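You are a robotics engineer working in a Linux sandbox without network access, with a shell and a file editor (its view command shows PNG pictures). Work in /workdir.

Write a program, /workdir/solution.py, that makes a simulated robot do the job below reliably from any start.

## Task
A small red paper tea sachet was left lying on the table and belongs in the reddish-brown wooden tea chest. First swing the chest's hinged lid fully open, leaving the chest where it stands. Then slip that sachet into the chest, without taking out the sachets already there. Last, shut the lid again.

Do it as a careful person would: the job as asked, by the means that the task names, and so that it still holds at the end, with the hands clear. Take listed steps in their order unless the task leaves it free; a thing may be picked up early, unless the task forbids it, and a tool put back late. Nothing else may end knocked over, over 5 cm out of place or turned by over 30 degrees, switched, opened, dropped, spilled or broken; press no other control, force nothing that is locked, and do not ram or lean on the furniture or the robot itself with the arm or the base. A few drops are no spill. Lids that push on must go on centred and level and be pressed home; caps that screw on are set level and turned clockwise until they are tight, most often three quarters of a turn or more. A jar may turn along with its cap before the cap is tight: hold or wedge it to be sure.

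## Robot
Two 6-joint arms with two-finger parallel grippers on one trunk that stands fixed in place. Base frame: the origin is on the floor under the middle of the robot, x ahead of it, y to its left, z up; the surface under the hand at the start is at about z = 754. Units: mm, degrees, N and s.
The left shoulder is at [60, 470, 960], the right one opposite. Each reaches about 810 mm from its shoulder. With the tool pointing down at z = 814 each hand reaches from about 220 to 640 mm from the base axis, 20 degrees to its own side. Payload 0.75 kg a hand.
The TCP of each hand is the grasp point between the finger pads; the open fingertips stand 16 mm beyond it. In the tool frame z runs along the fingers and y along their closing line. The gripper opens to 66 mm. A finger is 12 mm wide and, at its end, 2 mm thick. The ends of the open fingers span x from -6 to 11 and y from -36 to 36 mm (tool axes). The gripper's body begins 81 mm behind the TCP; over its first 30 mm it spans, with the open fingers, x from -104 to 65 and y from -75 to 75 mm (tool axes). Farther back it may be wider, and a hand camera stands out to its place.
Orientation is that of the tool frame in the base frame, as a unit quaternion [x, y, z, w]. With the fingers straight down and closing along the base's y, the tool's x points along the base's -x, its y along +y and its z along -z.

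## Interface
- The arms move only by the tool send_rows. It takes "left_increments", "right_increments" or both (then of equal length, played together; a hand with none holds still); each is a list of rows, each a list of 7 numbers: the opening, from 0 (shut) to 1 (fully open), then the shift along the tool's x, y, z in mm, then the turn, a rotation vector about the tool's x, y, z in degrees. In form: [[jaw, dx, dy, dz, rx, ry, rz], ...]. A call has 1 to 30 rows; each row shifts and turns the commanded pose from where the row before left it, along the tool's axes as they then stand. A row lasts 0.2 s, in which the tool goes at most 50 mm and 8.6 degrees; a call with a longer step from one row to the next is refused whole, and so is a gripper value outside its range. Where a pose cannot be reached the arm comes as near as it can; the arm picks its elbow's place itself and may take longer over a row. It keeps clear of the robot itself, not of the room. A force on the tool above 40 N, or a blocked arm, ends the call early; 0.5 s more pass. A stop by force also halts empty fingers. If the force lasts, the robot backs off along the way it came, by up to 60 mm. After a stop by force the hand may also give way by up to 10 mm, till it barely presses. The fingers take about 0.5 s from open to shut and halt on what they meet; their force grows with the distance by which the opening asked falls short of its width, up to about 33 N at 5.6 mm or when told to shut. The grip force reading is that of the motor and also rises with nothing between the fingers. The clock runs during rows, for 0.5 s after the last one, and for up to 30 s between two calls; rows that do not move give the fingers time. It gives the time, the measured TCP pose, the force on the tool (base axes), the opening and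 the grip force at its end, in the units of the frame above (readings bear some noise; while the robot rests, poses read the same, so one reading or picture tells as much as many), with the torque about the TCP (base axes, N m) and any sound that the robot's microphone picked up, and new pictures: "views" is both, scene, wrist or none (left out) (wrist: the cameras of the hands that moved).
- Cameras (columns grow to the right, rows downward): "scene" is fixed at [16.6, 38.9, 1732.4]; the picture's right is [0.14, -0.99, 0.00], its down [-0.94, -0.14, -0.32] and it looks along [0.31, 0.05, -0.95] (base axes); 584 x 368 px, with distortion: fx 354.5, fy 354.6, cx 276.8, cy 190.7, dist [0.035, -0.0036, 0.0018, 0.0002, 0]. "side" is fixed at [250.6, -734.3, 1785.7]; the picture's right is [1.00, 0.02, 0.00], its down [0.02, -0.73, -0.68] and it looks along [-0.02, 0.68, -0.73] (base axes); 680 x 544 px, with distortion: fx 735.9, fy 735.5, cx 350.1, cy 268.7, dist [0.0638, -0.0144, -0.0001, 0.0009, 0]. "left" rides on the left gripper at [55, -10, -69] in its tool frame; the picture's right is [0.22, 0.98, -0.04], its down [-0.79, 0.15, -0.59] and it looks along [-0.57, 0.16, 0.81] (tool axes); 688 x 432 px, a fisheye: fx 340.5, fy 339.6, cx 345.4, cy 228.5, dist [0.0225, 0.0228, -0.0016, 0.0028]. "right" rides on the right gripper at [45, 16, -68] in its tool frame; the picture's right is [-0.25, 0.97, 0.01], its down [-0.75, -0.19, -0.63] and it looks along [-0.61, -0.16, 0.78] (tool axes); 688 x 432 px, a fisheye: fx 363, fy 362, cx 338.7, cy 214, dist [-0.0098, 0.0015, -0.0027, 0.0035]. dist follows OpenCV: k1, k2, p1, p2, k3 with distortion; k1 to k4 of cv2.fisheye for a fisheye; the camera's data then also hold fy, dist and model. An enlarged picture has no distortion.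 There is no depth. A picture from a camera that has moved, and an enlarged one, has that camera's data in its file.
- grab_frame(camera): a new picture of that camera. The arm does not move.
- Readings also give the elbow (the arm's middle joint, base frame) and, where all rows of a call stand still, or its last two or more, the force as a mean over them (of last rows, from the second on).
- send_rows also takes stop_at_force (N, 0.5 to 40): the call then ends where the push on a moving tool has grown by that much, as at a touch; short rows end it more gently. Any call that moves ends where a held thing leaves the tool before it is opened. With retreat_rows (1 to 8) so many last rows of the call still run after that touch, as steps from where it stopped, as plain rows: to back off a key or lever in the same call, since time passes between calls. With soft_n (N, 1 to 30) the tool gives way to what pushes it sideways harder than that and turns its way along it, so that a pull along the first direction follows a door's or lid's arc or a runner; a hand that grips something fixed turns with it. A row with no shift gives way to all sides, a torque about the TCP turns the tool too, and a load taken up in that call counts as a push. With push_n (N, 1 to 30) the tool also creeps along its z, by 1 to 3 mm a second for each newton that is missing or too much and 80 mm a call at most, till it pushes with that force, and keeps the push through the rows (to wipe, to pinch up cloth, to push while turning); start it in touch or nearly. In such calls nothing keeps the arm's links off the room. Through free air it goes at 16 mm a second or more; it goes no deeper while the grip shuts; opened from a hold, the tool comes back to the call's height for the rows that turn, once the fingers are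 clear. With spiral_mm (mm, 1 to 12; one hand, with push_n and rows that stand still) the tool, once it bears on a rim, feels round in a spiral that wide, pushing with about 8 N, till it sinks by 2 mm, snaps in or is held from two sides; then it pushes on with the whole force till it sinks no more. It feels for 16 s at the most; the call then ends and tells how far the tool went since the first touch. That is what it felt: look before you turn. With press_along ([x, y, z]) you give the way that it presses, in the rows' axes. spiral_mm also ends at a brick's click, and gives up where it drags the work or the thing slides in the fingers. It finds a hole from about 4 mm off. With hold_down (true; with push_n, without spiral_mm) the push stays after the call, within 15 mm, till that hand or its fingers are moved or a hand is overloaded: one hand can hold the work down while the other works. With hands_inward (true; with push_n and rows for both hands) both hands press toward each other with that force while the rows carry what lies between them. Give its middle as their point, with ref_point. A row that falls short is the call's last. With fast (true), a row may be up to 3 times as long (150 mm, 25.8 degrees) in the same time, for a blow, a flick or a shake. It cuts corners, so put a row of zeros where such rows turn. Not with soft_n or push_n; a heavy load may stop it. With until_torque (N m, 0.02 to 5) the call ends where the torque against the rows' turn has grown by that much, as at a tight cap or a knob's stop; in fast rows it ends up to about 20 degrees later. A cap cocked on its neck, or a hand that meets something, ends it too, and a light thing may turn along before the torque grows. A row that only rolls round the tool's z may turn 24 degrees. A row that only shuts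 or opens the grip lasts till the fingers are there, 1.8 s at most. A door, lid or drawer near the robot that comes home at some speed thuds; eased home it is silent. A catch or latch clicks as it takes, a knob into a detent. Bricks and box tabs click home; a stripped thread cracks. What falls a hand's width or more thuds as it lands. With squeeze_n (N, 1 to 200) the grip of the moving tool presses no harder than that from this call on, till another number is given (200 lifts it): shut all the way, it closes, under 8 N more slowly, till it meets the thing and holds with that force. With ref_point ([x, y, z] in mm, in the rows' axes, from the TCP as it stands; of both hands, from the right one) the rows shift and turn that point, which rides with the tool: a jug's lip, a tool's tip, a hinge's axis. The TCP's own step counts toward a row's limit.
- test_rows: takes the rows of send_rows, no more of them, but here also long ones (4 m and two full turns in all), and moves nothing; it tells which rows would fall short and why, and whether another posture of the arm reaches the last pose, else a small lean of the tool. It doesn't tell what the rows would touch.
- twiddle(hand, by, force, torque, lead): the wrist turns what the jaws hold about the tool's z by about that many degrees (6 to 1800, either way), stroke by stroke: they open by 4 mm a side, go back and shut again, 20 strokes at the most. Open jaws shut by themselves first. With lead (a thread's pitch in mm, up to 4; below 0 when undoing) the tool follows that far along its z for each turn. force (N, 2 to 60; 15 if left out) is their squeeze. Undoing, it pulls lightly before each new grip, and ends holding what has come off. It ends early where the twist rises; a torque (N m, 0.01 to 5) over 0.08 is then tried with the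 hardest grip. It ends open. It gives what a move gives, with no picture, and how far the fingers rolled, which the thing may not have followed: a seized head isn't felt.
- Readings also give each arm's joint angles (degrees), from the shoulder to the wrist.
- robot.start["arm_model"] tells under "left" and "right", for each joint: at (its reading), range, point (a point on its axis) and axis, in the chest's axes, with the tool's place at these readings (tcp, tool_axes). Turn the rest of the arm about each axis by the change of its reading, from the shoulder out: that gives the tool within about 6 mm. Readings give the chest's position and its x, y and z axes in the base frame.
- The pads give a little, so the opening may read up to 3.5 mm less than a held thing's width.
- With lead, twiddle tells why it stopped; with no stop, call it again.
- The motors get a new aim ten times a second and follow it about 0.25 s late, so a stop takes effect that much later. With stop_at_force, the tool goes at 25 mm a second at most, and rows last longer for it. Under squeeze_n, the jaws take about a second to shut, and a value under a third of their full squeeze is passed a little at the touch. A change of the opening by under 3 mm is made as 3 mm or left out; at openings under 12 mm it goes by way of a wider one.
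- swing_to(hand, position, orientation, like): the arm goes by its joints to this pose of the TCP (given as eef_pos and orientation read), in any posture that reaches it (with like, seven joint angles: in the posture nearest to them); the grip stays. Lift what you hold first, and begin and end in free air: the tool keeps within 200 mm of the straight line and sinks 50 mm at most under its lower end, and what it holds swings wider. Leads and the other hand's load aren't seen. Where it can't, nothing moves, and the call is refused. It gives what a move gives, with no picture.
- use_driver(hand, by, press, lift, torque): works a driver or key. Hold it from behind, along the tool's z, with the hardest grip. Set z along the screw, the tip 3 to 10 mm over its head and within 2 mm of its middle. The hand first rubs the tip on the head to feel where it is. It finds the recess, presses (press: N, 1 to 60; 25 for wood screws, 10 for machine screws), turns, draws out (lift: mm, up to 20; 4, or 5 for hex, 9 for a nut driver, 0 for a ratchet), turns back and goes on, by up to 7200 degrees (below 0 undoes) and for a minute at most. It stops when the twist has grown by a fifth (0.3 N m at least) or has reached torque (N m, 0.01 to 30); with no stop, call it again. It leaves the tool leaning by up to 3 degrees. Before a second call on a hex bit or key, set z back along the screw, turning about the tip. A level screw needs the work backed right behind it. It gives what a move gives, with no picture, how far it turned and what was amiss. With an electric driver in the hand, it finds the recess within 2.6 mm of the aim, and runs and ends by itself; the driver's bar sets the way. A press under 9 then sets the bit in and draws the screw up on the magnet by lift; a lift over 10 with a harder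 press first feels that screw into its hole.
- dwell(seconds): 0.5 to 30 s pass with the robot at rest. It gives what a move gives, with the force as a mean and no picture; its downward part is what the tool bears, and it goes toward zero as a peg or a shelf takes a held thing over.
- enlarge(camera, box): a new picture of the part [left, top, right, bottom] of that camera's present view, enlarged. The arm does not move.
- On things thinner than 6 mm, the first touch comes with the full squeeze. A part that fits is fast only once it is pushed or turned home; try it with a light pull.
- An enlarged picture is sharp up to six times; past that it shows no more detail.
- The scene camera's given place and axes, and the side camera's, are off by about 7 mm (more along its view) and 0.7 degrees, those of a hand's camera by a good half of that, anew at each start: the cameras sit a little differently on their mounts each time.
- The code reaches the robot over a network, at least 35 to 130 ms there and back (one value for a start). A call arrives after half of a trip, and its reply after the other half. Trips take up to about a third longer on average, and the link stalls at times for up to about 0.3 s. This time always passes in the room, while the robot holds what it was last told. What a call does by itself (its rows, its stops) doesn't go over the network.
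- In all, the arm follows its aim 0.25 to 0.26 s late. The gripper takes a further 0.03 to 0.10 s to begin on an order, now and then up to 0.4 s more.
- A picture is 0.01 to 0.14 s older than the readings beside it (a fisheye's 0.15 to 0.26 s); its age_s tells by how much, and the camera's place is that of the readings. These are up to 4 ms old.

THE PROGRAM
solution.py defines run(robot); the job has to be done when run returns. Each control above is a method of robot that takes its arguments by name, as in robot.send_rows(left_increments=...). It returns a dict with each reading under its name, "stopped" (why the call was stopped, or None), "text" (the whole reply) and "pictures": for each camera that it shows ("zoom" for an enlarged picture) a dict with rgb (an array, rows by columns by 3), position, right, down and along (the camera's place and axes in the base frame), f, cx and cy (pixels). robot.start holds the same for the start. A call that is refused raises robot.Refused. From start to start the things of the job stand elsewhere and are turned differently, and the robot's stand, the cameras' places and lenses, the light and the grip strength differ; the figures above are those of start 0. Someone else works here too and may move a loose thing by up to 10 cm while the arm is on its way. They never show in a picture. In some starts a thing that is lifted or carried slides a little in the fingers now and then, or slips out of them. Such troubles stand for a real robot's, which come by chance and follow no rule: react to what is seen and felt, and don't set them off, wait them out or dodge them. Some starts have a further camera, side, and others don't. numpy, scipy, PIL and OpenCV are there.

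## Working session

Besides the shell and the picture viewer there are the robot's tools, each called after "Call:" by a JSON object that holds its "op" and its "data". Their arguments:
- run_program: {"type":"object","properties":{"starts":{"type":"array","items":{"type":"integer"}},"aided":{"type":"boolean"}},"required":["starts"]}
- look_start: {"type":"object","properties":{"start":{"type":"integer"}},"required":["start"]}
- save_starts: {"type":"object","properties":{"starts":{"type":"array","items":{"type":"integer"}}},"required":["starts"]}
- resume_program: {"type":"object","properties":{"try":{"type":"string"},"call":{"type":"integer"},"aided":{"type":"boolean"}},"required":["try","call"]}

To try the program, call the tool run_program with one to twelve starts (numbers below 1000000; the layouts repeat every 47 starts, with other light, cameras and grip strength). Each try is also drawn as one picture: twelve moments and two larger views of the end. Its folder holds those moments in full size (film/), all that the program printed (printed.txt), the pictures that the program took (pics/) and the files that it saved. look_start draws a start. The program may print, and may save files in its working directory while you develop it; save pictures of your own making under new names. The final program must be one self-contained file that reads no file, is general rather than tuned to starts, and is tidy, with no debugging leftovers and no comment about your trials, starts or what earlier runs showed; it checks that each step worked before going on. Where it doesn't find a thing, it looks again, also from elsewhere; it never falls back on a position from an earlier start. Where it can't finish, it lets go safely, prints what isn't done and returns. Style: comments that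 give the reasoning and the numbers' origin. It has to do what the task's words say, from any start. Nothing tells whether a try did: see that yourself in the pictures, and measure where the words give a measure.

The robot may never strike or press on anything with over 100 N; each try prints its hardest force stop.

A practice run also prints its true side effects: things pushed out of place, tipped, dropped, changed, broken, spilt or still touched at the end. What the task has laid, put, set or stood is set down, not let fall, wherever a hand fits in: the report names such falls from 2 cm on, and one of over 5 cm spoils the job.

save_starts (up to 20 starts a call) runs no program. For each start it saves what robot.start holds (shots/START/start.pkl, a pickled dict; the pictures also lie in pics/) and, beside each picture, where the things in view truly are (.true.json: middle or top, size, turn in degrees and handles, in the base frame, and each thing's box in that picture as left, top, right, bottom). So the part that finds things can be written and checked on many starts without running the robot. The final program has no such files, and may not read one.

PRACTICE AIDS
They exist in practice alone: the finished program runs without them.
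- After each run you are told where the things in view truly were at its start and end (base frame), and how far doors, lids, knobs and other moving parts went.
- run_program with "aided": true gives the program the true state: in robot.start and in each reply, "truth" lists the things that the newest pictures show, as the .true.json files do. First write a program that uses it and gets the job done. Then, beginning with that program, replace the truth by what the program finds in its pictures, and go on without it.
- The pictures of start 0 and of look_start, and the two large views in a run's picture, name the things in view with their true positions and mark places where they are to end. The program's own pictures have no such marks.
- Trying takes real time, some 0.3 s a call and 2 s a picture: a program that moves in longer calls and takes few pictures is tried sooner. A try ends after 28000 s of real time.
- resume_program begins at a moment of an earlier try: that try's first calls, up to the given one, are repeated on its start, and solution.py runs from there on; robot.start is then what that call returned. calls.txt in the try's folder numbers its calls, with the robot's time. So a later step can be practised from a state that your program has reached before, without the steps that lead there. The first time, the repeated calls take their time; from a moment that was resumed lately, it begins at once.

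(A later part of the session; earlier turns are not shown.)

View /tmp/m0.png

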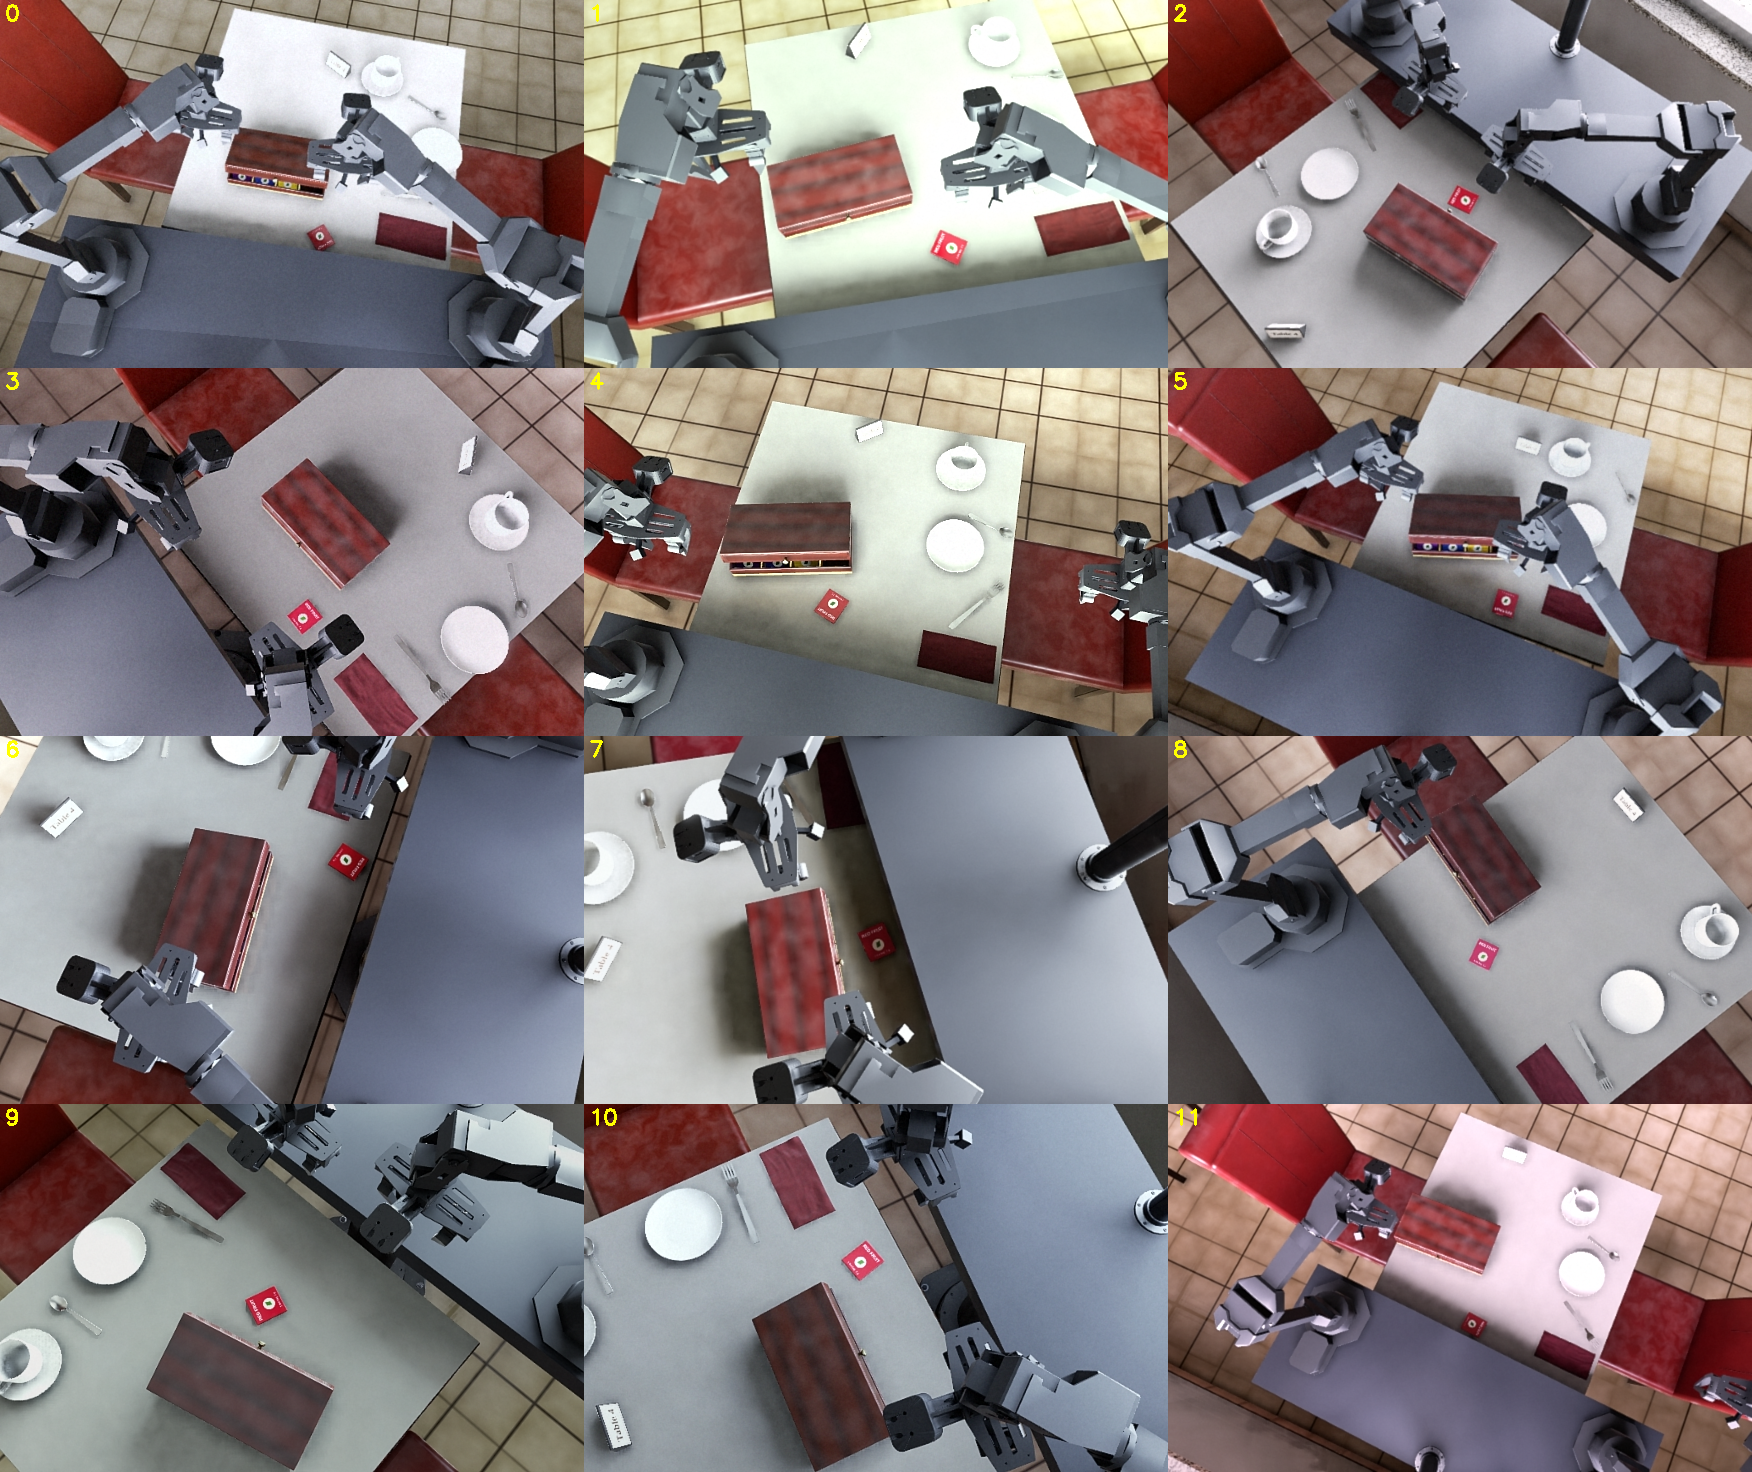

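```bash
cd /workdir; mkdir -p dev; cat > dev/base.py <<'E'
import numpy as np, cv2, pickle
from scipy.spatial.transform import Rotation as Rot

def unit(v):
    v=np.asarray(v,float); return v/np.linalg.norm(v)

def project(cam,P):
    P=np.atleast_2d(np.asarray(P,float))-cam['position']
    x,y,z=P@cam['right'],P@cam['down'],P@cam['along']
    fx,fy=cam['f'],cam.get('fy',cam['f']); d=cam.get('dist')
    if cam.get('model')=='fisheye':
        r=np.hypot(x,y)+1e-12; t=np.arctan2(r,z)
        td=t*(1+d[0]*t**2+d[1]*t**4+d[2]*t**6+d[3]*t**8)
        u,v=td*x/r,td*y/r
    else:
        u,v=x/z,y/z
        if d is not None and len(d):
            r2=u*u+v*v; k=1+d[0]*r2+d[1]*r2**2+d[4]*r2**3
            u,v=u*k+2*d[2]*u*v+d[3]*(r2+2*u*u),v*k+d[2]*(r2+2*v*v)+2*d[3]*u*v
    return np.stack([fx*u+cam['cx'],fy*v+cam['cy']],-1)

def down(yaw,pitch=0):
    return (Rot.from_euler('z',yaw,degrees=True)*Rot.from_euler('y',180-pitch,degrees=True)).as_matrix()
E
cat dev/base.py > solution.py; cat >> solution.py <<'E'

def run(robot):
    st=robot.start
    tr=st['truth']
    lid=[t for t in tr if t['name']=='tea chest lid'][0]
    sa=[t for t in tr if t['name']=='tea sachet' and t['tilt']==0][0]
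    print(tr)
    r=robot.swing_to(hand='left',position=[300,470,1080],orientation=[0,1,0,0])
    print(r['text']); print(r.keys())
    for cam in ('scene','side'):
        c=st['pictures'][cam]
        for P,w in ((lid['handles'][0],50),(sa['centre'],50),(lid['centre'],140)):
            u,v=project(c,P)[0]
            r=robot.enlarge(camera=cam,box=[int(u-w),int(v-w*.7),int(u+w),int(v+w*.7)])
            print({k:(v if k!='rgb' else v.shape) for k,v in r['pictures']['zoom'].items()})
    s=np.array(sa['centre'])
    r=robot.swing_to(hand='right',position=list(s+[-30,0,150]),orientation=list(Rot.from_matrix(down(70,0)).as_quat()))
    print(r['text'])
    r=robot.send_rows(right_increments=[[1,0,0,30,0,0,0]]*3,views='both')
    print(r['text'])
    c=st['pictures']['side']; u,v=project(c,r['right_eef_pos'])[0]; w=100
    robot.enlarge(camera='side',box=[int(u-w),int(v-w*1.3),int(u+w),int(v+w*.3)])
    r=robot.send_rows(right_increments=[[0,0,0,0,0,0,0]]*3,views='both')
    robot.enlarge(camera='side',box=[int(u-w),int(v-w*1.3),int(u+w),int(v+w*.3)])
    print(r['text'])
    print(robot.test_rows(right_increments=[[0,-900,0,0,0,0,0]]))
E
```

```text
(no output)
```

Call:
{"op": "run_program", "data": {"starts": [4], "aided": true}}

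```text
start 4: the program crashed; ended at 3 s after 8 calls; force stops 0; side effects: none; picture: runs/004_start4/film.png
truly, at the start (base frame, mm): tea chest lid middle [482.0, 236.0, 837.0], turned to 14.9 degrees (shut 0.0, open 92.0); tea sachet middle [330.0, 90.0, 743.0], turned 70.0 degrees; fork middle [416.0, -282.0, 747.0], turned -38.0 degrees; tea sachet middle [391.0, 333.0, 779.0], turned -76.0 degrees; tea sachet middle [410.0, 257.0, 779.0], turned -76.0 degrees; napkin middle [277.0, -254.0, 741.0], its own corners [[323.0, -157.0, 741.0], [322.0, -158.0, 742.0], [321.0, -347.0, 742.0], [323.0, -347.0, 741.0]], 52% lying open; tea sachet middle [429.0, 184.0, 779.0], turned -76.0 degrees; teaspoon middle [655.0, -286.0, 744.0], turned -108.0 degrees; tea chest middle [472.0, 234.0, 764.0], turned -76.0 degrees; bread plate middle [567.0, -198.0, 751.0], turned 123.0 degrees
truly, at the end (base frame, mm): tea chest lid middle [482.0, 236.0, 837.0], turned to 14.9 degrees (shut 0.0, open 92.0); tea sachet middle [330.0, 90.0, 743.0], turned 70.0 degrees; tea sachet middle [391.0, 333.0, 779.0], turned -76.0 degrees; fork middle [416.0, -282.0, 747.0], turned -38.0 degrees; tea sachet middle [410.0, 257.0, 779.0], turned -76.0 degrees; napkin middle [277.0, -254.0, 741.0], its own corners [[323.0, -157.0, 741.0], [322.0, -158.0, 742.0], [321.0, -347.0, 742.0], [323.0, -347.0, 741.0]], 52% lying open; teaspoon middle [655.0, -286.0, 744.0], turned -108.0 degrees; tea sachet middle [429.0, 184.0, 779.0], turned -76.0 degrees; tea chest middle [472.0, 234.0, 764.0], turned -76.0 degrees; bread plate middle [567.0, -198.0, 751.0], turned 123.0 degrees
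truly, parts that move: tea chest lid turns from 0 (shut) to 92 (open) degrees: 14.9 at the start, 14.9 to 14.9 on the way, 14.9 at the end
eft_wrist_force', 'left_torque', 'left_opening', 'left_grasp_force', 'left_joint angles', 'left_elbow', 'right_eef_pos', 'right_orientation', 'right_wrist_force', 'right_torque', 'right_opening', 'right_grasp_force', 'right_joint angles', 'right_elbow', 'chest position', 'chest axes', 'truth', 'pictures'])
{'position': array([  81. , -107.4, 1874.4]), 'right': array([ 0.2291, -0.9734,  0.    ]), 'down': array([-0.909 , -0.214 , -0.3576]), 'along': array([ 0.3481,  0.0819, -0.9339]), 'f': 2333.2, 'cx': 807.8, 'cy': 152.6, 'age_s': 0.03, 'rgb': (372, 584, 3)}
{'position': array([  81. , -107.4, 1874.4]), 'right': array([ 0.2291, -0.9734,  0.    ]), 'down': array([-0.909 , -0.214 , -0.3576]), 'along': array([ 0.3481,  0.0819, -0.9339]), 'f': 2335.8, 'cx': 565.3, 'cy': -86.7, 'age_s': 0.037, 'rgb': (372, 584, 3)}
{'position': array([  81. , -107.4, 1874.4]), 'right': array([ 0.2291, -0.9734,  0.    ]), 'down': array([-0.909 , -0.214 , -0.3576]), 'along': array([ 0.3481,  0.0819, -0.9339]), 'f': 835.5, 'cx': 469.3, 'cy': 236.5, 'age_s': 0.034, 'rgb': (372, 584, 3)}
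{'position': array([ 693.6,  446.5, 1697.4]), 'right': array([-0.566 ,  0.8244,  0.    ]), 'down': array([ 0.6987,  0.4796, -0.5309]), 'along': array([-0.4377, -0.3005, -0.8475]), 'f': 5158.7, 'cx': 461.6, 'cy': -431.0, 'age_s': 0.034, 'rgb': (545, 680, 3)}
{'position': array([ 693.6,  446.5, 1697.4]), 'right': array([-0.566 ,  0.8244,  0.    ]), 'down': array([ 0.6987,  0.4796, -0.5309]), 'along': array([-0.4377, -0.3005, -0.8475]), 'f': 5163.0, 'cx': 767.9, 'cy': -118.3, 'age_s': 0.037, 'rgb': (545, 680, 3)}
{'position': array([ 693.6,  446.5, 1697.4]), 'right': array([-0.566 ,  0.8244,  0.    ]), 'down': array([ 0.6987,  0.4796, -0.5309]), 'along': array([-0.4377, -0.3005, -0.8475]), 'f': 1846.4, 'cx': 453.4, 'cy': -153.7, 'age_s': 0.031, 'rgb': (545, 680, 3)}
Traceback (most recent call last):
  File "solution.py", line 40, in run
    r=robot.swing_to(hand='right',position=list(s+[-30,0,150]),orientation=list(Rot.from_matrix(down(70,0)).as_quat()))
Refused: it found no way there; nothing moved
```

```bash
cd /workdir; ls runs/004_start4 runs/004_start4/pics runs/004_start4/film; cat runs/004_start4/calls.txt; head -c 3500 runs/004_start4/printed.txt | tail -c 1300; cat > dev/mont.py <<'E'
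import sys,cv2,numpy as np
# usage: mont.py out cols width files...
out,cols,w=sys.argv[1],int(sys.argv[2]),int(sys.argv[3])
ims=[]
for f in sys.argv[4:]:
    im=cv2.imread(f); im=cv2.resize(im,(w,int(im.shape[0]*w/im.shape[1])),interpolation=cv2.INTER_AREA if w<im.shape[1] else cv2.INTER_CUBIC)
    p=f.split('/'); lab=(p[-3].split('start')[-1]+':' if len(p)>2 and 'start' in p[-3] else p[-2].split('start')[-1]+':' if len(p)>1 and 'start' in p[-2] else '')+p[-1][:-4]
    cv2.putText(im,lab,(4,16),0,0.5,(0,0,0),3);cv2.putText(im,lab,(4,16),0,0.5,(0,255,255),1); ims.append(im)
rows=[]
for i in range(0,len(ims),cols):
    r=ims[i:i+cols]; h=max(x.shape[0] for x in r)
    r=[np.pad(x,((0,h-x.shape[0]),(0,0),(0,0))) for x in r]+[np.zeros((h,w,3),np.uint8)]*(cols-len(r))
    rows.append(np.hstack(r))
cv2.imwrite(out,np.vstack(rows))
E
python3 dev/mont.py /tmp/m.png 3 600 runs/004_start4/pics/*zoom*.png
```

```text
runs/004_start4:
calls.txt
film
film.png
pics
printed.txt
solution.py

runs/004_start4/film:
00_0s.png
01_0s.png
02_0s.png
03_0s.png
04_0s.png
05_0s.png
06_3s.png
07_3s.png
08_3s.png
09_3s.png
10_3s.png
11_3s.png

runs/004_start4/pics:
000_left.json
000_left.png
000_right.json
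000_right.png
000_scene.json
000_scene.png
000_side.json
000_side.png
002_zoom.json
002_zoom.png
003_zoom.json
003_zoom.png
004_zoom.json
004_zoom.png
005_zoom.json
005_zoom.png
006_zoom.json
006_zoom.png
007_zoom.json
007_zoom.png
1 1.4 s swing_to
2 1.5 s enlarge
3 1.6 s enlarge
4 1.8 s enlarge
5 1.9 s enlarge
6 2.1 s enlarge
7 2.2 s enlarge

right_elbow: [99.0, -470.0, 1263.0]
chest position: [0.1, -0.0, 960.0]
chest axes: [[1.0, 0.0, 0.0], [0.0, 1.0, 0.0], [0.0, 0.0, 1.0]]
dict_keys(['stopped', 'text', 'clock', 'left_eef_pos', 'left_orientation', 'left_wrist_force', 'left_torque', 'left_opening', 'left_grasp_force', 'left_joint angles', 'left_elbow', 'right_eef_pos', 'right_orientation', 'right_wrist_force', 'right_torque', 'right_opening', 'right_grasp_force', 'right_joint angles', 'right_elbow', 'chest position', 'chest axes', 'truth', 'pictures'])
{'position': array([  81. , -107.4, 1874.4]), 'right': array([ 0.2291, -0.9734,  0.    ]), 'down': array([-0.909 , -0.214 , -0.3576]), 'along': array([ 0.3481,  0.0819, -0.9339]), 'f': 2333.2, 'cx': 807.8, 'cy': 152.6, 'age_s': 0.03, 'rgb': (372, 584, 3)}
{'position': array([  81. , -107.4, 1874.4]), 'right': array([ 0.2291, -0.9734,  0.    ]), 'down': array([-0.909 , -0.214 , -0.3576]), 'along': array([ 0.3481,  0.0819, -0.9339]), 'f': 2335.8, 'cx': 565.3, 'cy': -86.7, 'age_s': 0.037, 'rgb': (372, 584, 3)}
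{'position': array([  81. , -107.4, 1874.4]), 'right': array([ 0.2291, -0.9734,  0.    ]), 'down': array([-0.909 , -0.214 , -0.3576]), 'along': array([ 0.3481,  0.0819, -0.9339]), 'f': 835.5, 'cx': 469.3, 'cy': 236.5, 'age_s': 0.034, 'rgb': (372, 584, 3)}
{'position
```

View /tmp/m.png

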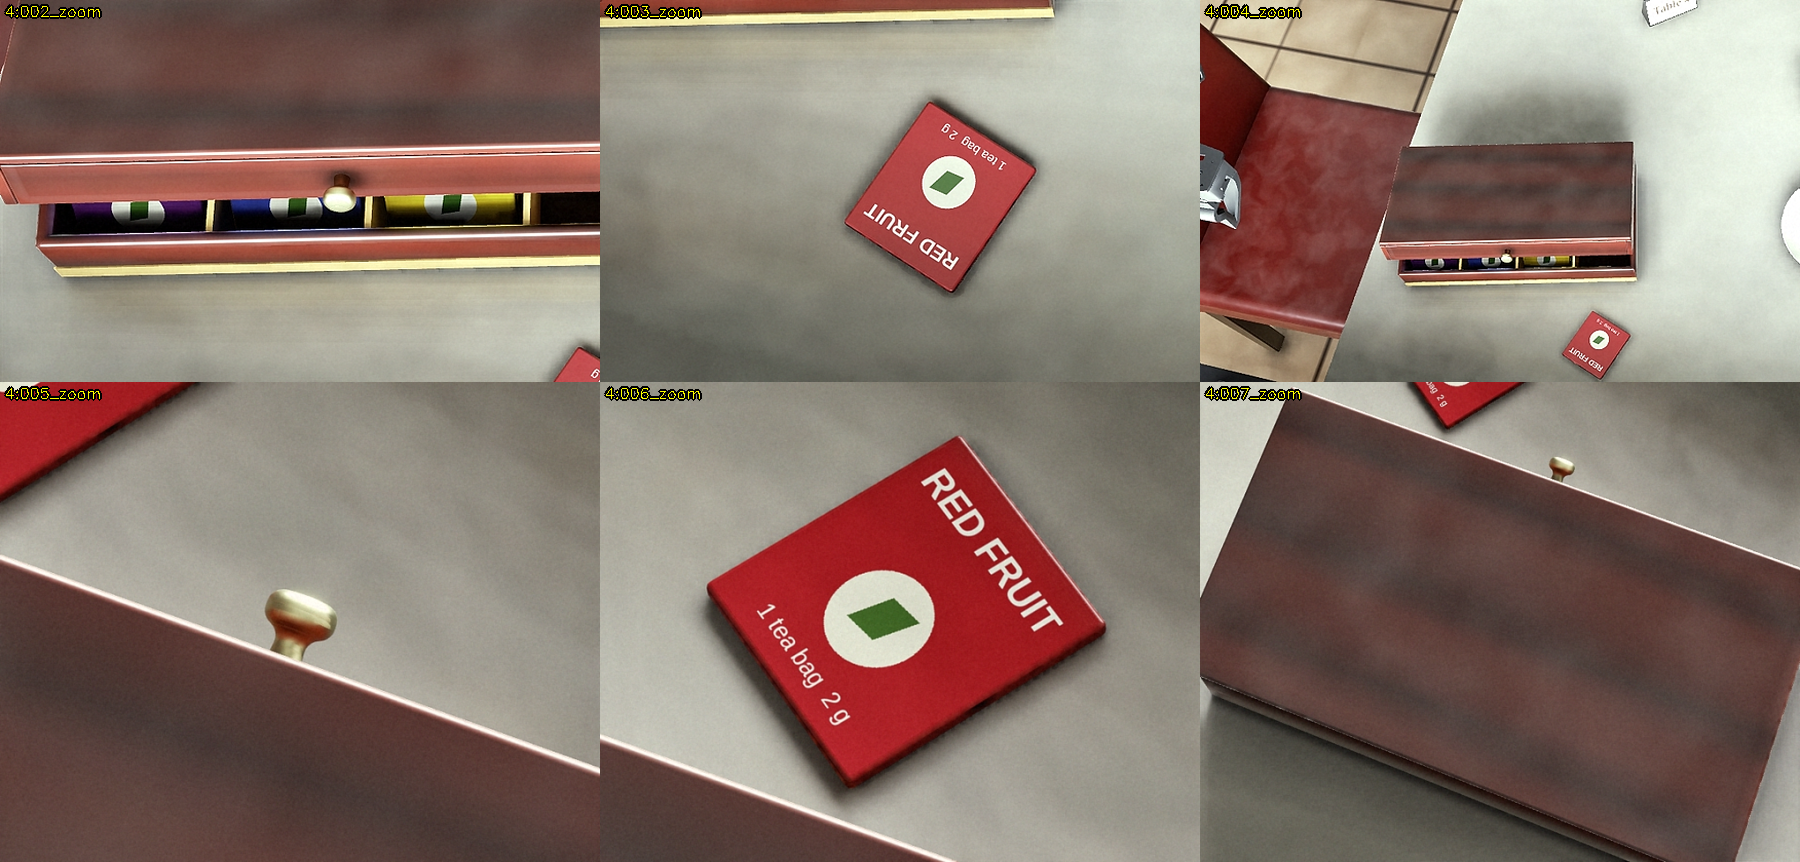

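```bash
cd /workdir; cat > dev/data.py <<'E'
import json,pickle,glob,numpy as np,cv2
def start(s): return pickle.load(open(f'/workdir/shots/{s}/start.pkl','rb'))
def truth(s):
    th={}
    for ss in {s,s%47,s%47+47}:
      for f in glob.glob(f'/workdir/shots/{ss}/pics/*.true.json'):
        for t in json.load(open(f))['things']:
            th[(t['name'],tuple(t.get('centre',t.get('top',[]))))]=t
    th=list(th.values())
    lid=[t for t in th if t['name']=='tea chest lid'][0]
    ch=([t for t in th if t['name']=='tea chest']+[None])[0]
    sa=[t for t in th if t['name']=='tea sachet' and t['tilt']==0][0]
    return dict(lid=lid,chest=ch,sachet=sa,all=th)
def pic(path):
    path=path[:-4] if path.endswith('.png') else path
    d=json.load(open(path+'.json'))
    for k in ('position','right','down','along','dist'):
        if k in d: d[k]=np.array(d[k],float)
    d['rgb']=cv2.imread(path+'.png')[:,:,::-1].copy()
    return d
E
cat > /tmp/a.py <<'E'
import sys; sys.path.insert(0,'/workdir/dev')
from data import *; from base import *
np.set_printoptions(precision=2,suppress=True,linewidth=200)
A=[]
for s in range(60):
    d=start(s); o=[]
    for h in ('left','right'):
        R=Rot.from_quat(d[h+'_orientation']).as_matrix(); c=d['pictures'][h]
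        p=R.T@(c['position']-d[h+'_eef_pos']); o+=[p.round(),R.T@c['along'],c['f'],c['rgb'].shape[:2],c['model']]
        A.append(np.r_[p,R.T@c['along'],R.T@c['right'],c['f'],c['rgb'].shape[:2]])
    c=d['pictures']['scene']
    if s<14: print(s,*o[:5],'|',c['position'].round(),c['along'],c['f'],c['rgb'].shape[:2],c['model'])
A=np.array(A); print(A.min(0),A.max(0),sep='\n')
S=np.array([np.r_[start(s)['pictures']['scene']['position'],start(s)['pictures']['scene']['along'],start(s)['pictures']['scene']['f']] for s in range(60)]);print(S.min(0),S.max(0))
B=[]
for s in range(47):
    t=truth(s)
    if t['chest'] is None: continue
    ch=t['chest']; sc=ch['size'][0]/300; y=np.radians(ch['yaw']+90); R=Rot.from_euler('z',y).as_matrix(); o=np.r_[ch['centre'][:2],ch['foot_top_z'][0]]
    f=lambda P:R.T@(np.array(P)-o)/sc
    pv=f(t['lid']['pivot']); Rl=Rot.from_euler('y',t['lid']['now'],degrees=True).as_matrix()
    B.append(np.r_[pv,Rl.T@(f(t['lid']['handles'][0])-pv),Rl.T@(f(t['lid']['centre'])-pv),np.array(ch['size'])/sc,np.array(t['sachet']['size'])/sc,o[2],sc])
    if s<16: print(s,[(f(x['centre']).round(),x['tilt']) for x in t['all'] if x['name']=='tea sachet' and x['tilt']][:4], f(t['sachet']['centre']).round())
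B=np.array(B); print(B.mean(0),B.std(0),B.min(0),B.max(0),sep='\n')
E
python3 /tmp/a.py
```

```text
0 [ 54. -10. -70.] [-0.57  0.16  0.81] 340.5 (432, 688) fisheye | [  17.   39. 1732.] [ 0.31  0.05 -0.95] 354.5 (368, 584) radial
1 [ 51. -19. -72.] [-0.53  0.13  0.83] 344.1 (432, 688) fisheye | [  58.  155. 1724.] [ 0.36 -0.05 -0.93] 449.5 (368, 584) radial
2 [ 46. -18. -69.] [-0.54  0.11  0.83] 340.5 (432, 688) fisheye | [ 715.  340. 2046.] [-0.31 -0.25 -0.92] 502.3 (368, 584) radial
3 [ 45. -13. -69.] [-0.57  0.1   0.81] 356.3 (432, 688) fisheye | [ 305.  -48. 1757.] [ 0.13  0.17 -0.98] 409.6 (368, 584) radial
4 [ 56. -12. -71.] [-0.63  0.19  0.75] 331.6 (432, 688) fisheye | [  81. -107. 1874.] [ 0.35  0.08 -0.93] 439.6 (368, 584) radial
5 [ 52. -16. -72.] [-0.56  0.08  0.82] 318.5 (432, 688) fisheye | [  38.  -45. 1777.] [ 0.31  0.12 -0.94] 341.7 (368, 584) radial
6 [ 57. -10. -72.] [-0.56  0.12  0.82] 351.9 (432, 688) fisheye | [ 245.  290. 1774.] [ 0.08 -0.22 -0.97] 507.3 (368, 584) radial
7 [ 50. -20. -67.] [-0.55  0.13  0.82] 323.6 (432, 688) fisheye | [ 289.  128. 1751.] [-0.05 -0.17 -0.98] 507.3 (368, 584) radial
8 [ 51. -12. -68.] [-0.61  0.15  0.77] 315.0 (432, 688) fisheye | [ 269.  110. 1922.] [ 0.08  0.1  -0.99] 454.3 (368, 584) radial
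9 [ 51. -10. -67.] [-0.65  0.12  0.75] 339.0 (432, 688) fisheye | [ 603.  199. 1775.] [-0.22 -0.19 -0.96] 497.3 (368, 584) radial
10 [ 43. -18. -68.] [-0.61  0.12  0.79] 319.0 (432, 688) fisheye | [ 430.  143. 1748.] [-0.1  -0.24 -0.96] 517.5 (368, 584) radial
11 [ 51.  -9. -69.] [-0.6   0.22  0.77] 328.7 (432, 688) fisheye | [ 149.  103. 1928.] [ 0.13  0.06 -0.99] 345.4 (368, 584) radial
12 [ 45. -14. -67.] [-0.6   0.11  0.79] 355.5 (432, 688) fisheye | [ 536.   84. 1798.] [-0.14 -0.14 -0.98] 494.8 (368, 584) radial
13 [ 54.  -9. -69.] [-0.56  0.15  0.82] 343.2 (432, 688) fisheye | [ 408.  -82. 1778.] [-0.03  0.01 -1.  ] 434.6 (368, 584) radial
[ 43.45 -20.77 -72.6   -0.66  -0.23   0.75  -0.36   0.93  -0.1  312.2  432.   688.  ]
[ 58.17  20.42 -64.94  -0.5    0.22   0.85   0.35   0.99   0.11 375.2  432.   688.  ]
[  -4.3  -324.9  1706.9    -0.34   -0.33   -1.    314.7 ] [ 715.1   385.9  2116.4     0.45    0.56   -0.82  517.5 ]
0 [(array([-51., 108.,  37.]), 58), (array([-51.,  35.,  37.]), 58), (array([-52., -35.,  37.]), 58)] [-197. -162.    3.]
1 [] [-195. -202.    3.]
2 [] [-151.    2.    2.]
3 [] [-188. -141.    2.]
4 [(array([-51., 108.,  37.]), 58), (array([-51.,  35.,  37.]), 58), (array([-50., -36.,  37.]), 58)] [-162.  -99.    3.]
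5 [(array([-50., 108.,  36.]), 58), (array([-51.,  35.,  36.]), 58), (array([-51., -36.,  36.]), 58)] [-204. -118.    3.]
6 [(array([-51., -35.,  36.]), 58), (array([-52., 108.,  36.]), 58), (array([-52.,  35.,  36.]), 58)] [-236. -183.    2.]
7 [(array([-52., 108.,  36.]), 58), (array([-52.,  36.,  36.]), 58), (array([-52., -35.,  36.]), 58)] [-164.  -37.    2.]
8 [(array([-51., 108.,  36.]), 58), (array([-50.,  35.,  36.]), 58), (array([-51., -35.,  36.]), 58)] [-130. -207.    3.]
10 [(array([-52., 108.,  36.]), 58), (array([-51.,  35.,  36.]), 58), (array([-51., -36.,  36.]), 58)] [-160. -188.    3.]
11 [] [-239. -182.    2.]
12 [(array([-52., -35.,  36.]), 58), (array([-51.,  36.,  36.]), 58), (array([-51., 109.,  36.]), 58), (array([-45., 108.,  36.]), 58)] [-138. -179.    3.]
13 [(array([-51.,  37.,  36.]), 58), (array([-52., -34.,  36.]), 58), (array([-50., 110.,  36.]), 58)] [-125. -207.    3.]
14 [(array([-52., 108.,  36.]), 58), (array([-52.,  35.,  36.]), 58), (array([-51., -36.,  36.]), 58)] [-135.  -86.    3.]
15 [(array([-50., 107.,  37.]), 58), (array([-45., 108.,  37.]), 58), (array([-39., 107.,  37.]), 58), (array([-33., 107.,  37.]), 58)] [-238.  -89.    3.]
[  77.56   -0.16   45.16 -166.19    0.27   14.9   -77.75    0.15   26.46  300.    154.95   44.93   60.04   67.94    5.    750.89    1.  ]
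[0.45 0.52 0.36 0.47 0.89 0.4  0.47 0.51 0.32 0.   0.3  0.31 0.27 0.33 0.22 5.49 0.04]
[  76.6    -1.36   44.52 -167.27   -1.45   14.29  -78.6    -0.94   25.77  300.    154.46   44.44   59.58   67.45    4.63  740.      0.93]
[  78.27    0.94   45.71 -165.13    2.01   15.76  -76.86    1.36   27.27  300.    155.71   45.48   60.43   68.52    5.4   760.      1.08]
```

View /tmp/m2.png

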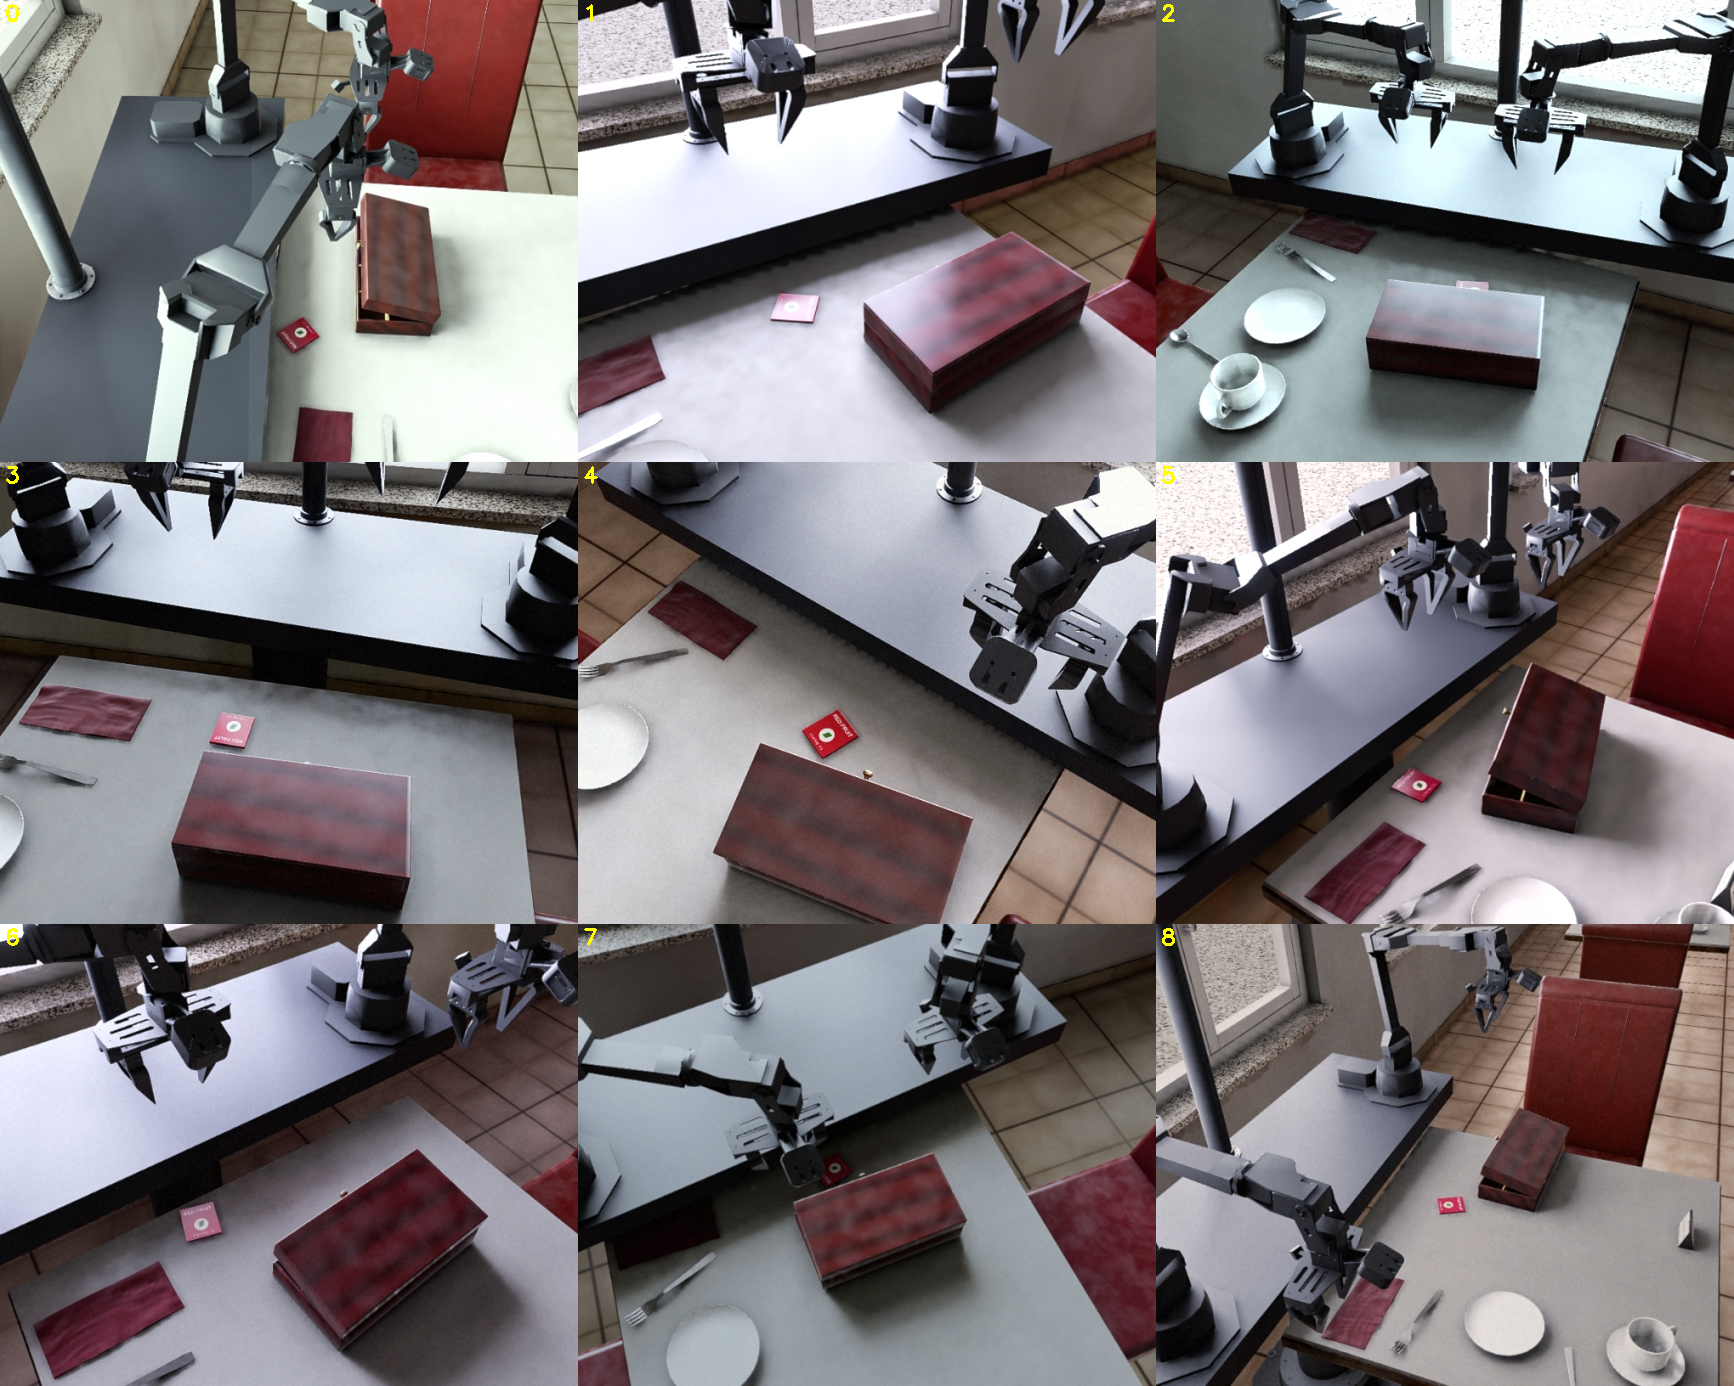

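```bash
cd /workdir; cat >> dev/base.py <<'E'

np.set_printoptions(precision=1,suppress=True,linewidth=200)
def pose(R,p):
    T=np.eye(4); T[:3,:3]=R; T[:3,3]=p; return T
def rot(ax,deg): return Rot.from_euler(ax,deg,degrees=True).as_matrix()
def rotvec(R): return Rot.from_matrix(R).as_rotvec(degrees=True)
class Arm:
    def __init__(s,robot,name,r=None):
        s.robot,s.name=robot,name; s.r=r or robot.start; s.cmd=s.read(); s.jaw=s.r[name+'_opening']/66
        s.jaw=min(1,s.jaw)
    def read(s): return pose(Rot.from_quat(s.r[s.name+'_orientation']).as_matrix(),s.r[s.name+'_eef_pos'])
    def log(s,tag=''):
        T=s.read()
        print(tag,s.name,'t',s.r['clock'],'pos',T[:3,3],'err',T[:3,3]-s.cmd[:3,3],rotvec(T[:3,:3]@s.cmd[:3,:3].T),'F',s.r[s.name+'_wrist_force'],'open',s.r[s.name+'_opening'],s.r[s.name+'_grasp_force'],'q',s.r[s.name+'_joint angles'],s.r['stopped'] or '',[l for l in s.r['text'].split('\n') if not l.startswith(('left_','right_','clock','chest'))] or '')
    def swing(s,T,**k):
        s.r=s.robot.swing_to(hand=s.name,position=T[:3,3].tolist(),orientation=Rot.from_matrix(T[:3,:3]).as_quat().tolist(),**k); s.cmd=T.copy(); s.log('swing'); return s.r
    def go(s,Ts,jaw=None,step=30,turn=7,still=0,tag='go',**k):
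        if jaw is not None: s.jaw=jaw
        if isinstance(Ts,np.ndarray): Ts=[Ts]
        rows=[]; C=s.cmd
        for T in Ts:
            d=T[:3,3]-C[:3,3]; w=rotvec(C[:3,:3].T@T[:3,:3]); n=max(1,int(np.ceil(max(np.linalg.norm(d)/step,np.linalg.norm(w)/turn))))
            R=C[:3,:3]
            for i in range(n):
                rows.append([float(s.jaw),*(R.T@d/n).tolist(),*(w/n).tolist()]); R=R@Rot.from_rotvec(w/n,degrees=True).as_matrix()
            C=T
        rows+=[[float(s.jaw),0,0,0,0,0,0]]*still
        s.cmd=C.copy()
        for i in range(0,len(rows),30):
            s.r=s.robot.send_rows(**{s.name+'_increments':rows[i:i+30]},**k)
            if s.r['stopped']: break
        s.log(tag); return s.r
def shift(T,d):
    T=T.copy(); T[:3,3]+=d; return T
def zoom(robot,cam,P,w):
    c=robot.start['pictures'][cam]; u,v=project(c,P)[0]; H,W=c['rgb'].shape[:2]; h=w*H/W
    u=np.clip(u,w,W-w); v=np.clip(v,h,H-h)
    return robot.enlarge(camera=cam,box=[int(u-w),int(v-h),int(u+w),int(v+h)])
E
cat dev/base.py > solution.py; cat >> solution.py <<'E'

def run(robot):
    tr=robot.start['truth']
    lid=[t for t in tr if t['name']=='tea chest lid'][0]
    L=Arm(robot,'left'); R=Arm(robot,'right')
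    R.swing(pose(down(0),[330,-400,1080]))
    ax=unit(lid['axis']); yaw=np.degrees(np.arctan2(ax[1],ax[0]))-90
    k=np.array(lid['handles'][0]); pv=np.array(lid['pivot'])
    Rt=down(yaw,45); z=Rt[:,2]
    L.swing(pose(Rt,k-z*100))
    L.go(L.cmd,tag='null')
    L.go(L.cmd,tag='null',views='both')
    for d in ([0,0,2],[0,0,-2],[2,0,0],[-2,0,0],[0,2,0],[0,-2,0]):
        for i in range(5): L.go(shift(L.cmd,d),tag=str(d))
    L.go(pose(Rt,k-z*45),jaw=.6,views='wrist')
    zoom(robot,'side',k,80)
    L.go(pose(Rt,k-z*14),step=8,views='wrist')
    for i in range(2): L.go(shift(L.cmd,k-z*14-L.read()[:3,3]),step=8)
    robot.grab_frame(camera='left')
    zoom(robot,'side',k,60)
    zoom(robot,'scene',k,50)
E
```

```text
(no output)
```

Call:
{"op": "run_program", "data": {"starts": [5], "aided": true}}

```text
start 5: the program ran to its end; ended at 36 s after 42 calls; force stops 0; side effects: none; picture: runs/005_start5/film.png
truly, at the start (base frame, mm): tea chest lid middle [444.0, 101.0, 855.0], turned to 17.5 degrees (shut 0.0, open 92.0); tea sachet middle [268.0, -98.0, 757.0], turned 94.0 degrees; tea sachet middle [341.0, 188.0, 793.0], turned -70.0 degrees; tea sachet middle [367.0, 114.0, 793.0], turned -70.0 degrees; tea sachet middle [393.0, 42.0, 793.0], turned -70.0 degrees; tea chest middle [432.0, 97.0, 778.0], turned -70.0 degrees; napkin middle [331.0, -298.0, 755.0], its own corners [[374.0, -200.0, 755.0], [373.0, -201.0, 756.0], [378.0, -390.0, 755.0], [380.0, -390.0, 755.0]], 52% lying open; fork middle [447.0, -272.0, 760.0], turned -106.0 degrees
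truly, at the end (base frame, mm): tea chest lid middle [444.0, 101.0, 855.0], turned to 17.5 degrees (shut 0.0, open 92.0); tea sachet middle [268.0, -98.0, 757.0], turned 94.0 degrees; tea chest top [432.0, 97.0, 760.0], turned -70.0 degrees; tea sachet middle [393.0, 42.0, 793.0], turned -70.0 degrees; tea sachet middle [400.0, 43.0, 793.0], turned -70.0 degrees; tea sachet middle [367.0, 114.0, 793.0], turned -70.0 degrees; tea sachet middle [406.0, 46.0, 793.0], turned -70.0 degrees; tea sachet middle [373.0, 116.0, 793.0], turned -70.0 degrees; tea sachet middle [412.0, 47.0, 793.0], turned -70.0 degrees; tea sachet middle [379.0, 119.0, 793.0], turned -70.0 degrees; tea sachet middle [417.0, 50.0, 793.0], turned -70.0 degrees; tea sachet middle [385.0, 122.0, 793.0], turned -70.0 degrees; tea sachet middle [391.0, 122.0, 793.0], turned -70.0 degrees; tea sachet middle [424.0, 51.0, 793.0], turned -70.0 degrees; tea sachet middle [397.0, 126.0, 793.0], turned -70.0 degrees; tea chest middle [432.0, 97.0, 778.0], turned -70.0 degrees
truly, parts that move: tea chest lid turns from 0 (shut) to 92 (open) degrees: 17.5 at the start, 17.5 to 17.5 on the way, 17.5 at the end
4] err [ -1.2   1.2 -17.3] [ 2.1  0.7 -0.2] F [2.9, -15.5, -1.6] open 66.0 0.0 q [78.6, 30.8, 0.0, 83.0, -44.9, 80.5, 111.0]  ["left joints allow a turn about the tool's z of: [280.0, -60.0]"]
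[0, 2, 0] left t 26.6 pos [285.8  55.4 922.6] err [ -1.7   1.5 -20.1] [ 2.5  0.7 -0.1] F [3.1, -18.7, -2.3] open 66.0 0.1 q [78.6, 30.8, 0.0, 83.6, -44.9, 80.3, 111.2]  ["left joints allow a turn about the tool's z of: [280.0, -60.0]"]
[0, -2, 0] left t 27.5 pos [285.7  55.6 922.5] err [ -1.8   3.7 -20.2] [ 2.5  0.7 -0.1] F [1.0, -3.6, -5.0] open 66.0 0.0 q [78.6, 30.8, 0.0, 83.6, -44.9, 80.3, 111.2]  ["left joints allow a turn about the tool's z of: [280.0, -60.0]"]
[0, -2, 0] left t 28.3 pos [286.1  53.5 924.2] err [ -1.4   3.6 -18.5] [ 2.   0.7 -0. ] F [-0.2, 4.9, -5.7] open 66.0 0.1 q [78.6, 30.8, 0.0, 83.2, -44.9, 80.3, 111.1]  ["left joints allow a turn about the tool's z of: [280.0, -60.0]"]
[0, -2, 0] left t 29.2 pos [286.5  50.8 928.2] err [ -1.    2.9 -14.5] [ 1.6  0.5 -0.1] F [-1.2, 8.9, -4.2] open 66.0 0.0 q [78.6, 30.8, 0.0, 82.4, -44.9, 80.5, 111.0]  ["left joints allow a turn about the tool's z of: [280.0, -60.0]"]
[0, -2, 0] left t 30.0 pos [287.2  49.  930.8] err [ -0.3   3.1 -11.9] [ 1.3  0.5 -0. ] F [-1.7, 12.3, -3.5] open 66.0 0.1 q [78.6, 30.8, 0.0, 81.8, -44.9, 80.7, 110.8]  ["left joints allow a turn about the tool's z of: [280.0, -60.0]"]
[0, -2, 0] left t 30.9 pos [287.6  47.  933.9] err [ 0.1  3.1 -8.8] [ 1.   0.3 -0. ] F [-1.9, 13.8, -1.3] open 66.0 0.2 q [78.6, 30.8, 0.0, 81.2, -44.9, 80.9, 110.6]  ["left joints allow a turn about the tool's z of: [280.0, -60.0]"]
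go left t 31.9 pos [321.1  57.7 900.7] err [-3.   0.5 -3.1] [0.4 0.4 0.1] F [0.5, -1.9, 4.6] open 40.0 0.1 q [74.3, 32.8, 0.0, 84.4, -46.8, 74.2, 112.2]  ["left joints allow a turn about the tool's z of: [280.0, -60.0]"]
go left t 33.5 pos [342.   64.7 878.6] err [-2.7  0.1 -3.3] [0.4 0.4 0. ] F [0.1, -3.1, 6.0] open 40.0 0.1 q [71.7, 34.7, 0.0, 85.8, -48.3, 70.2, 113.0]  ["left joints allow a turn about the tool's z of: [280.0, -60.0]"]
go left t 34.4 pos [344.   66.2 878.3] err [-3.4  1.6 -6.9] [ 0.6  0.5 -0. ] F [-4.7, 12.6, 1.7] open 40.0 0.0 q [71.4, 34.7, 0.0, 85.8, -48.4, 70.2, 112.7]  ["left joints allow a turn about the tool's z of: [280.0, -60.0]"]
go left t 35.2 pos [345.3  65.  880.7] err [-2.8  2.  -8.1] [ 0.7  0.5 -0.1] F [-4.8, 13.7, 1.0] open 40.0 0.2 q [71.3, 34.7, 0.0, 85.3, -48.3, 70.4, 112.1]  ["left joints allow a turn about the tool's z of: [280.0, -60.0]"]
```

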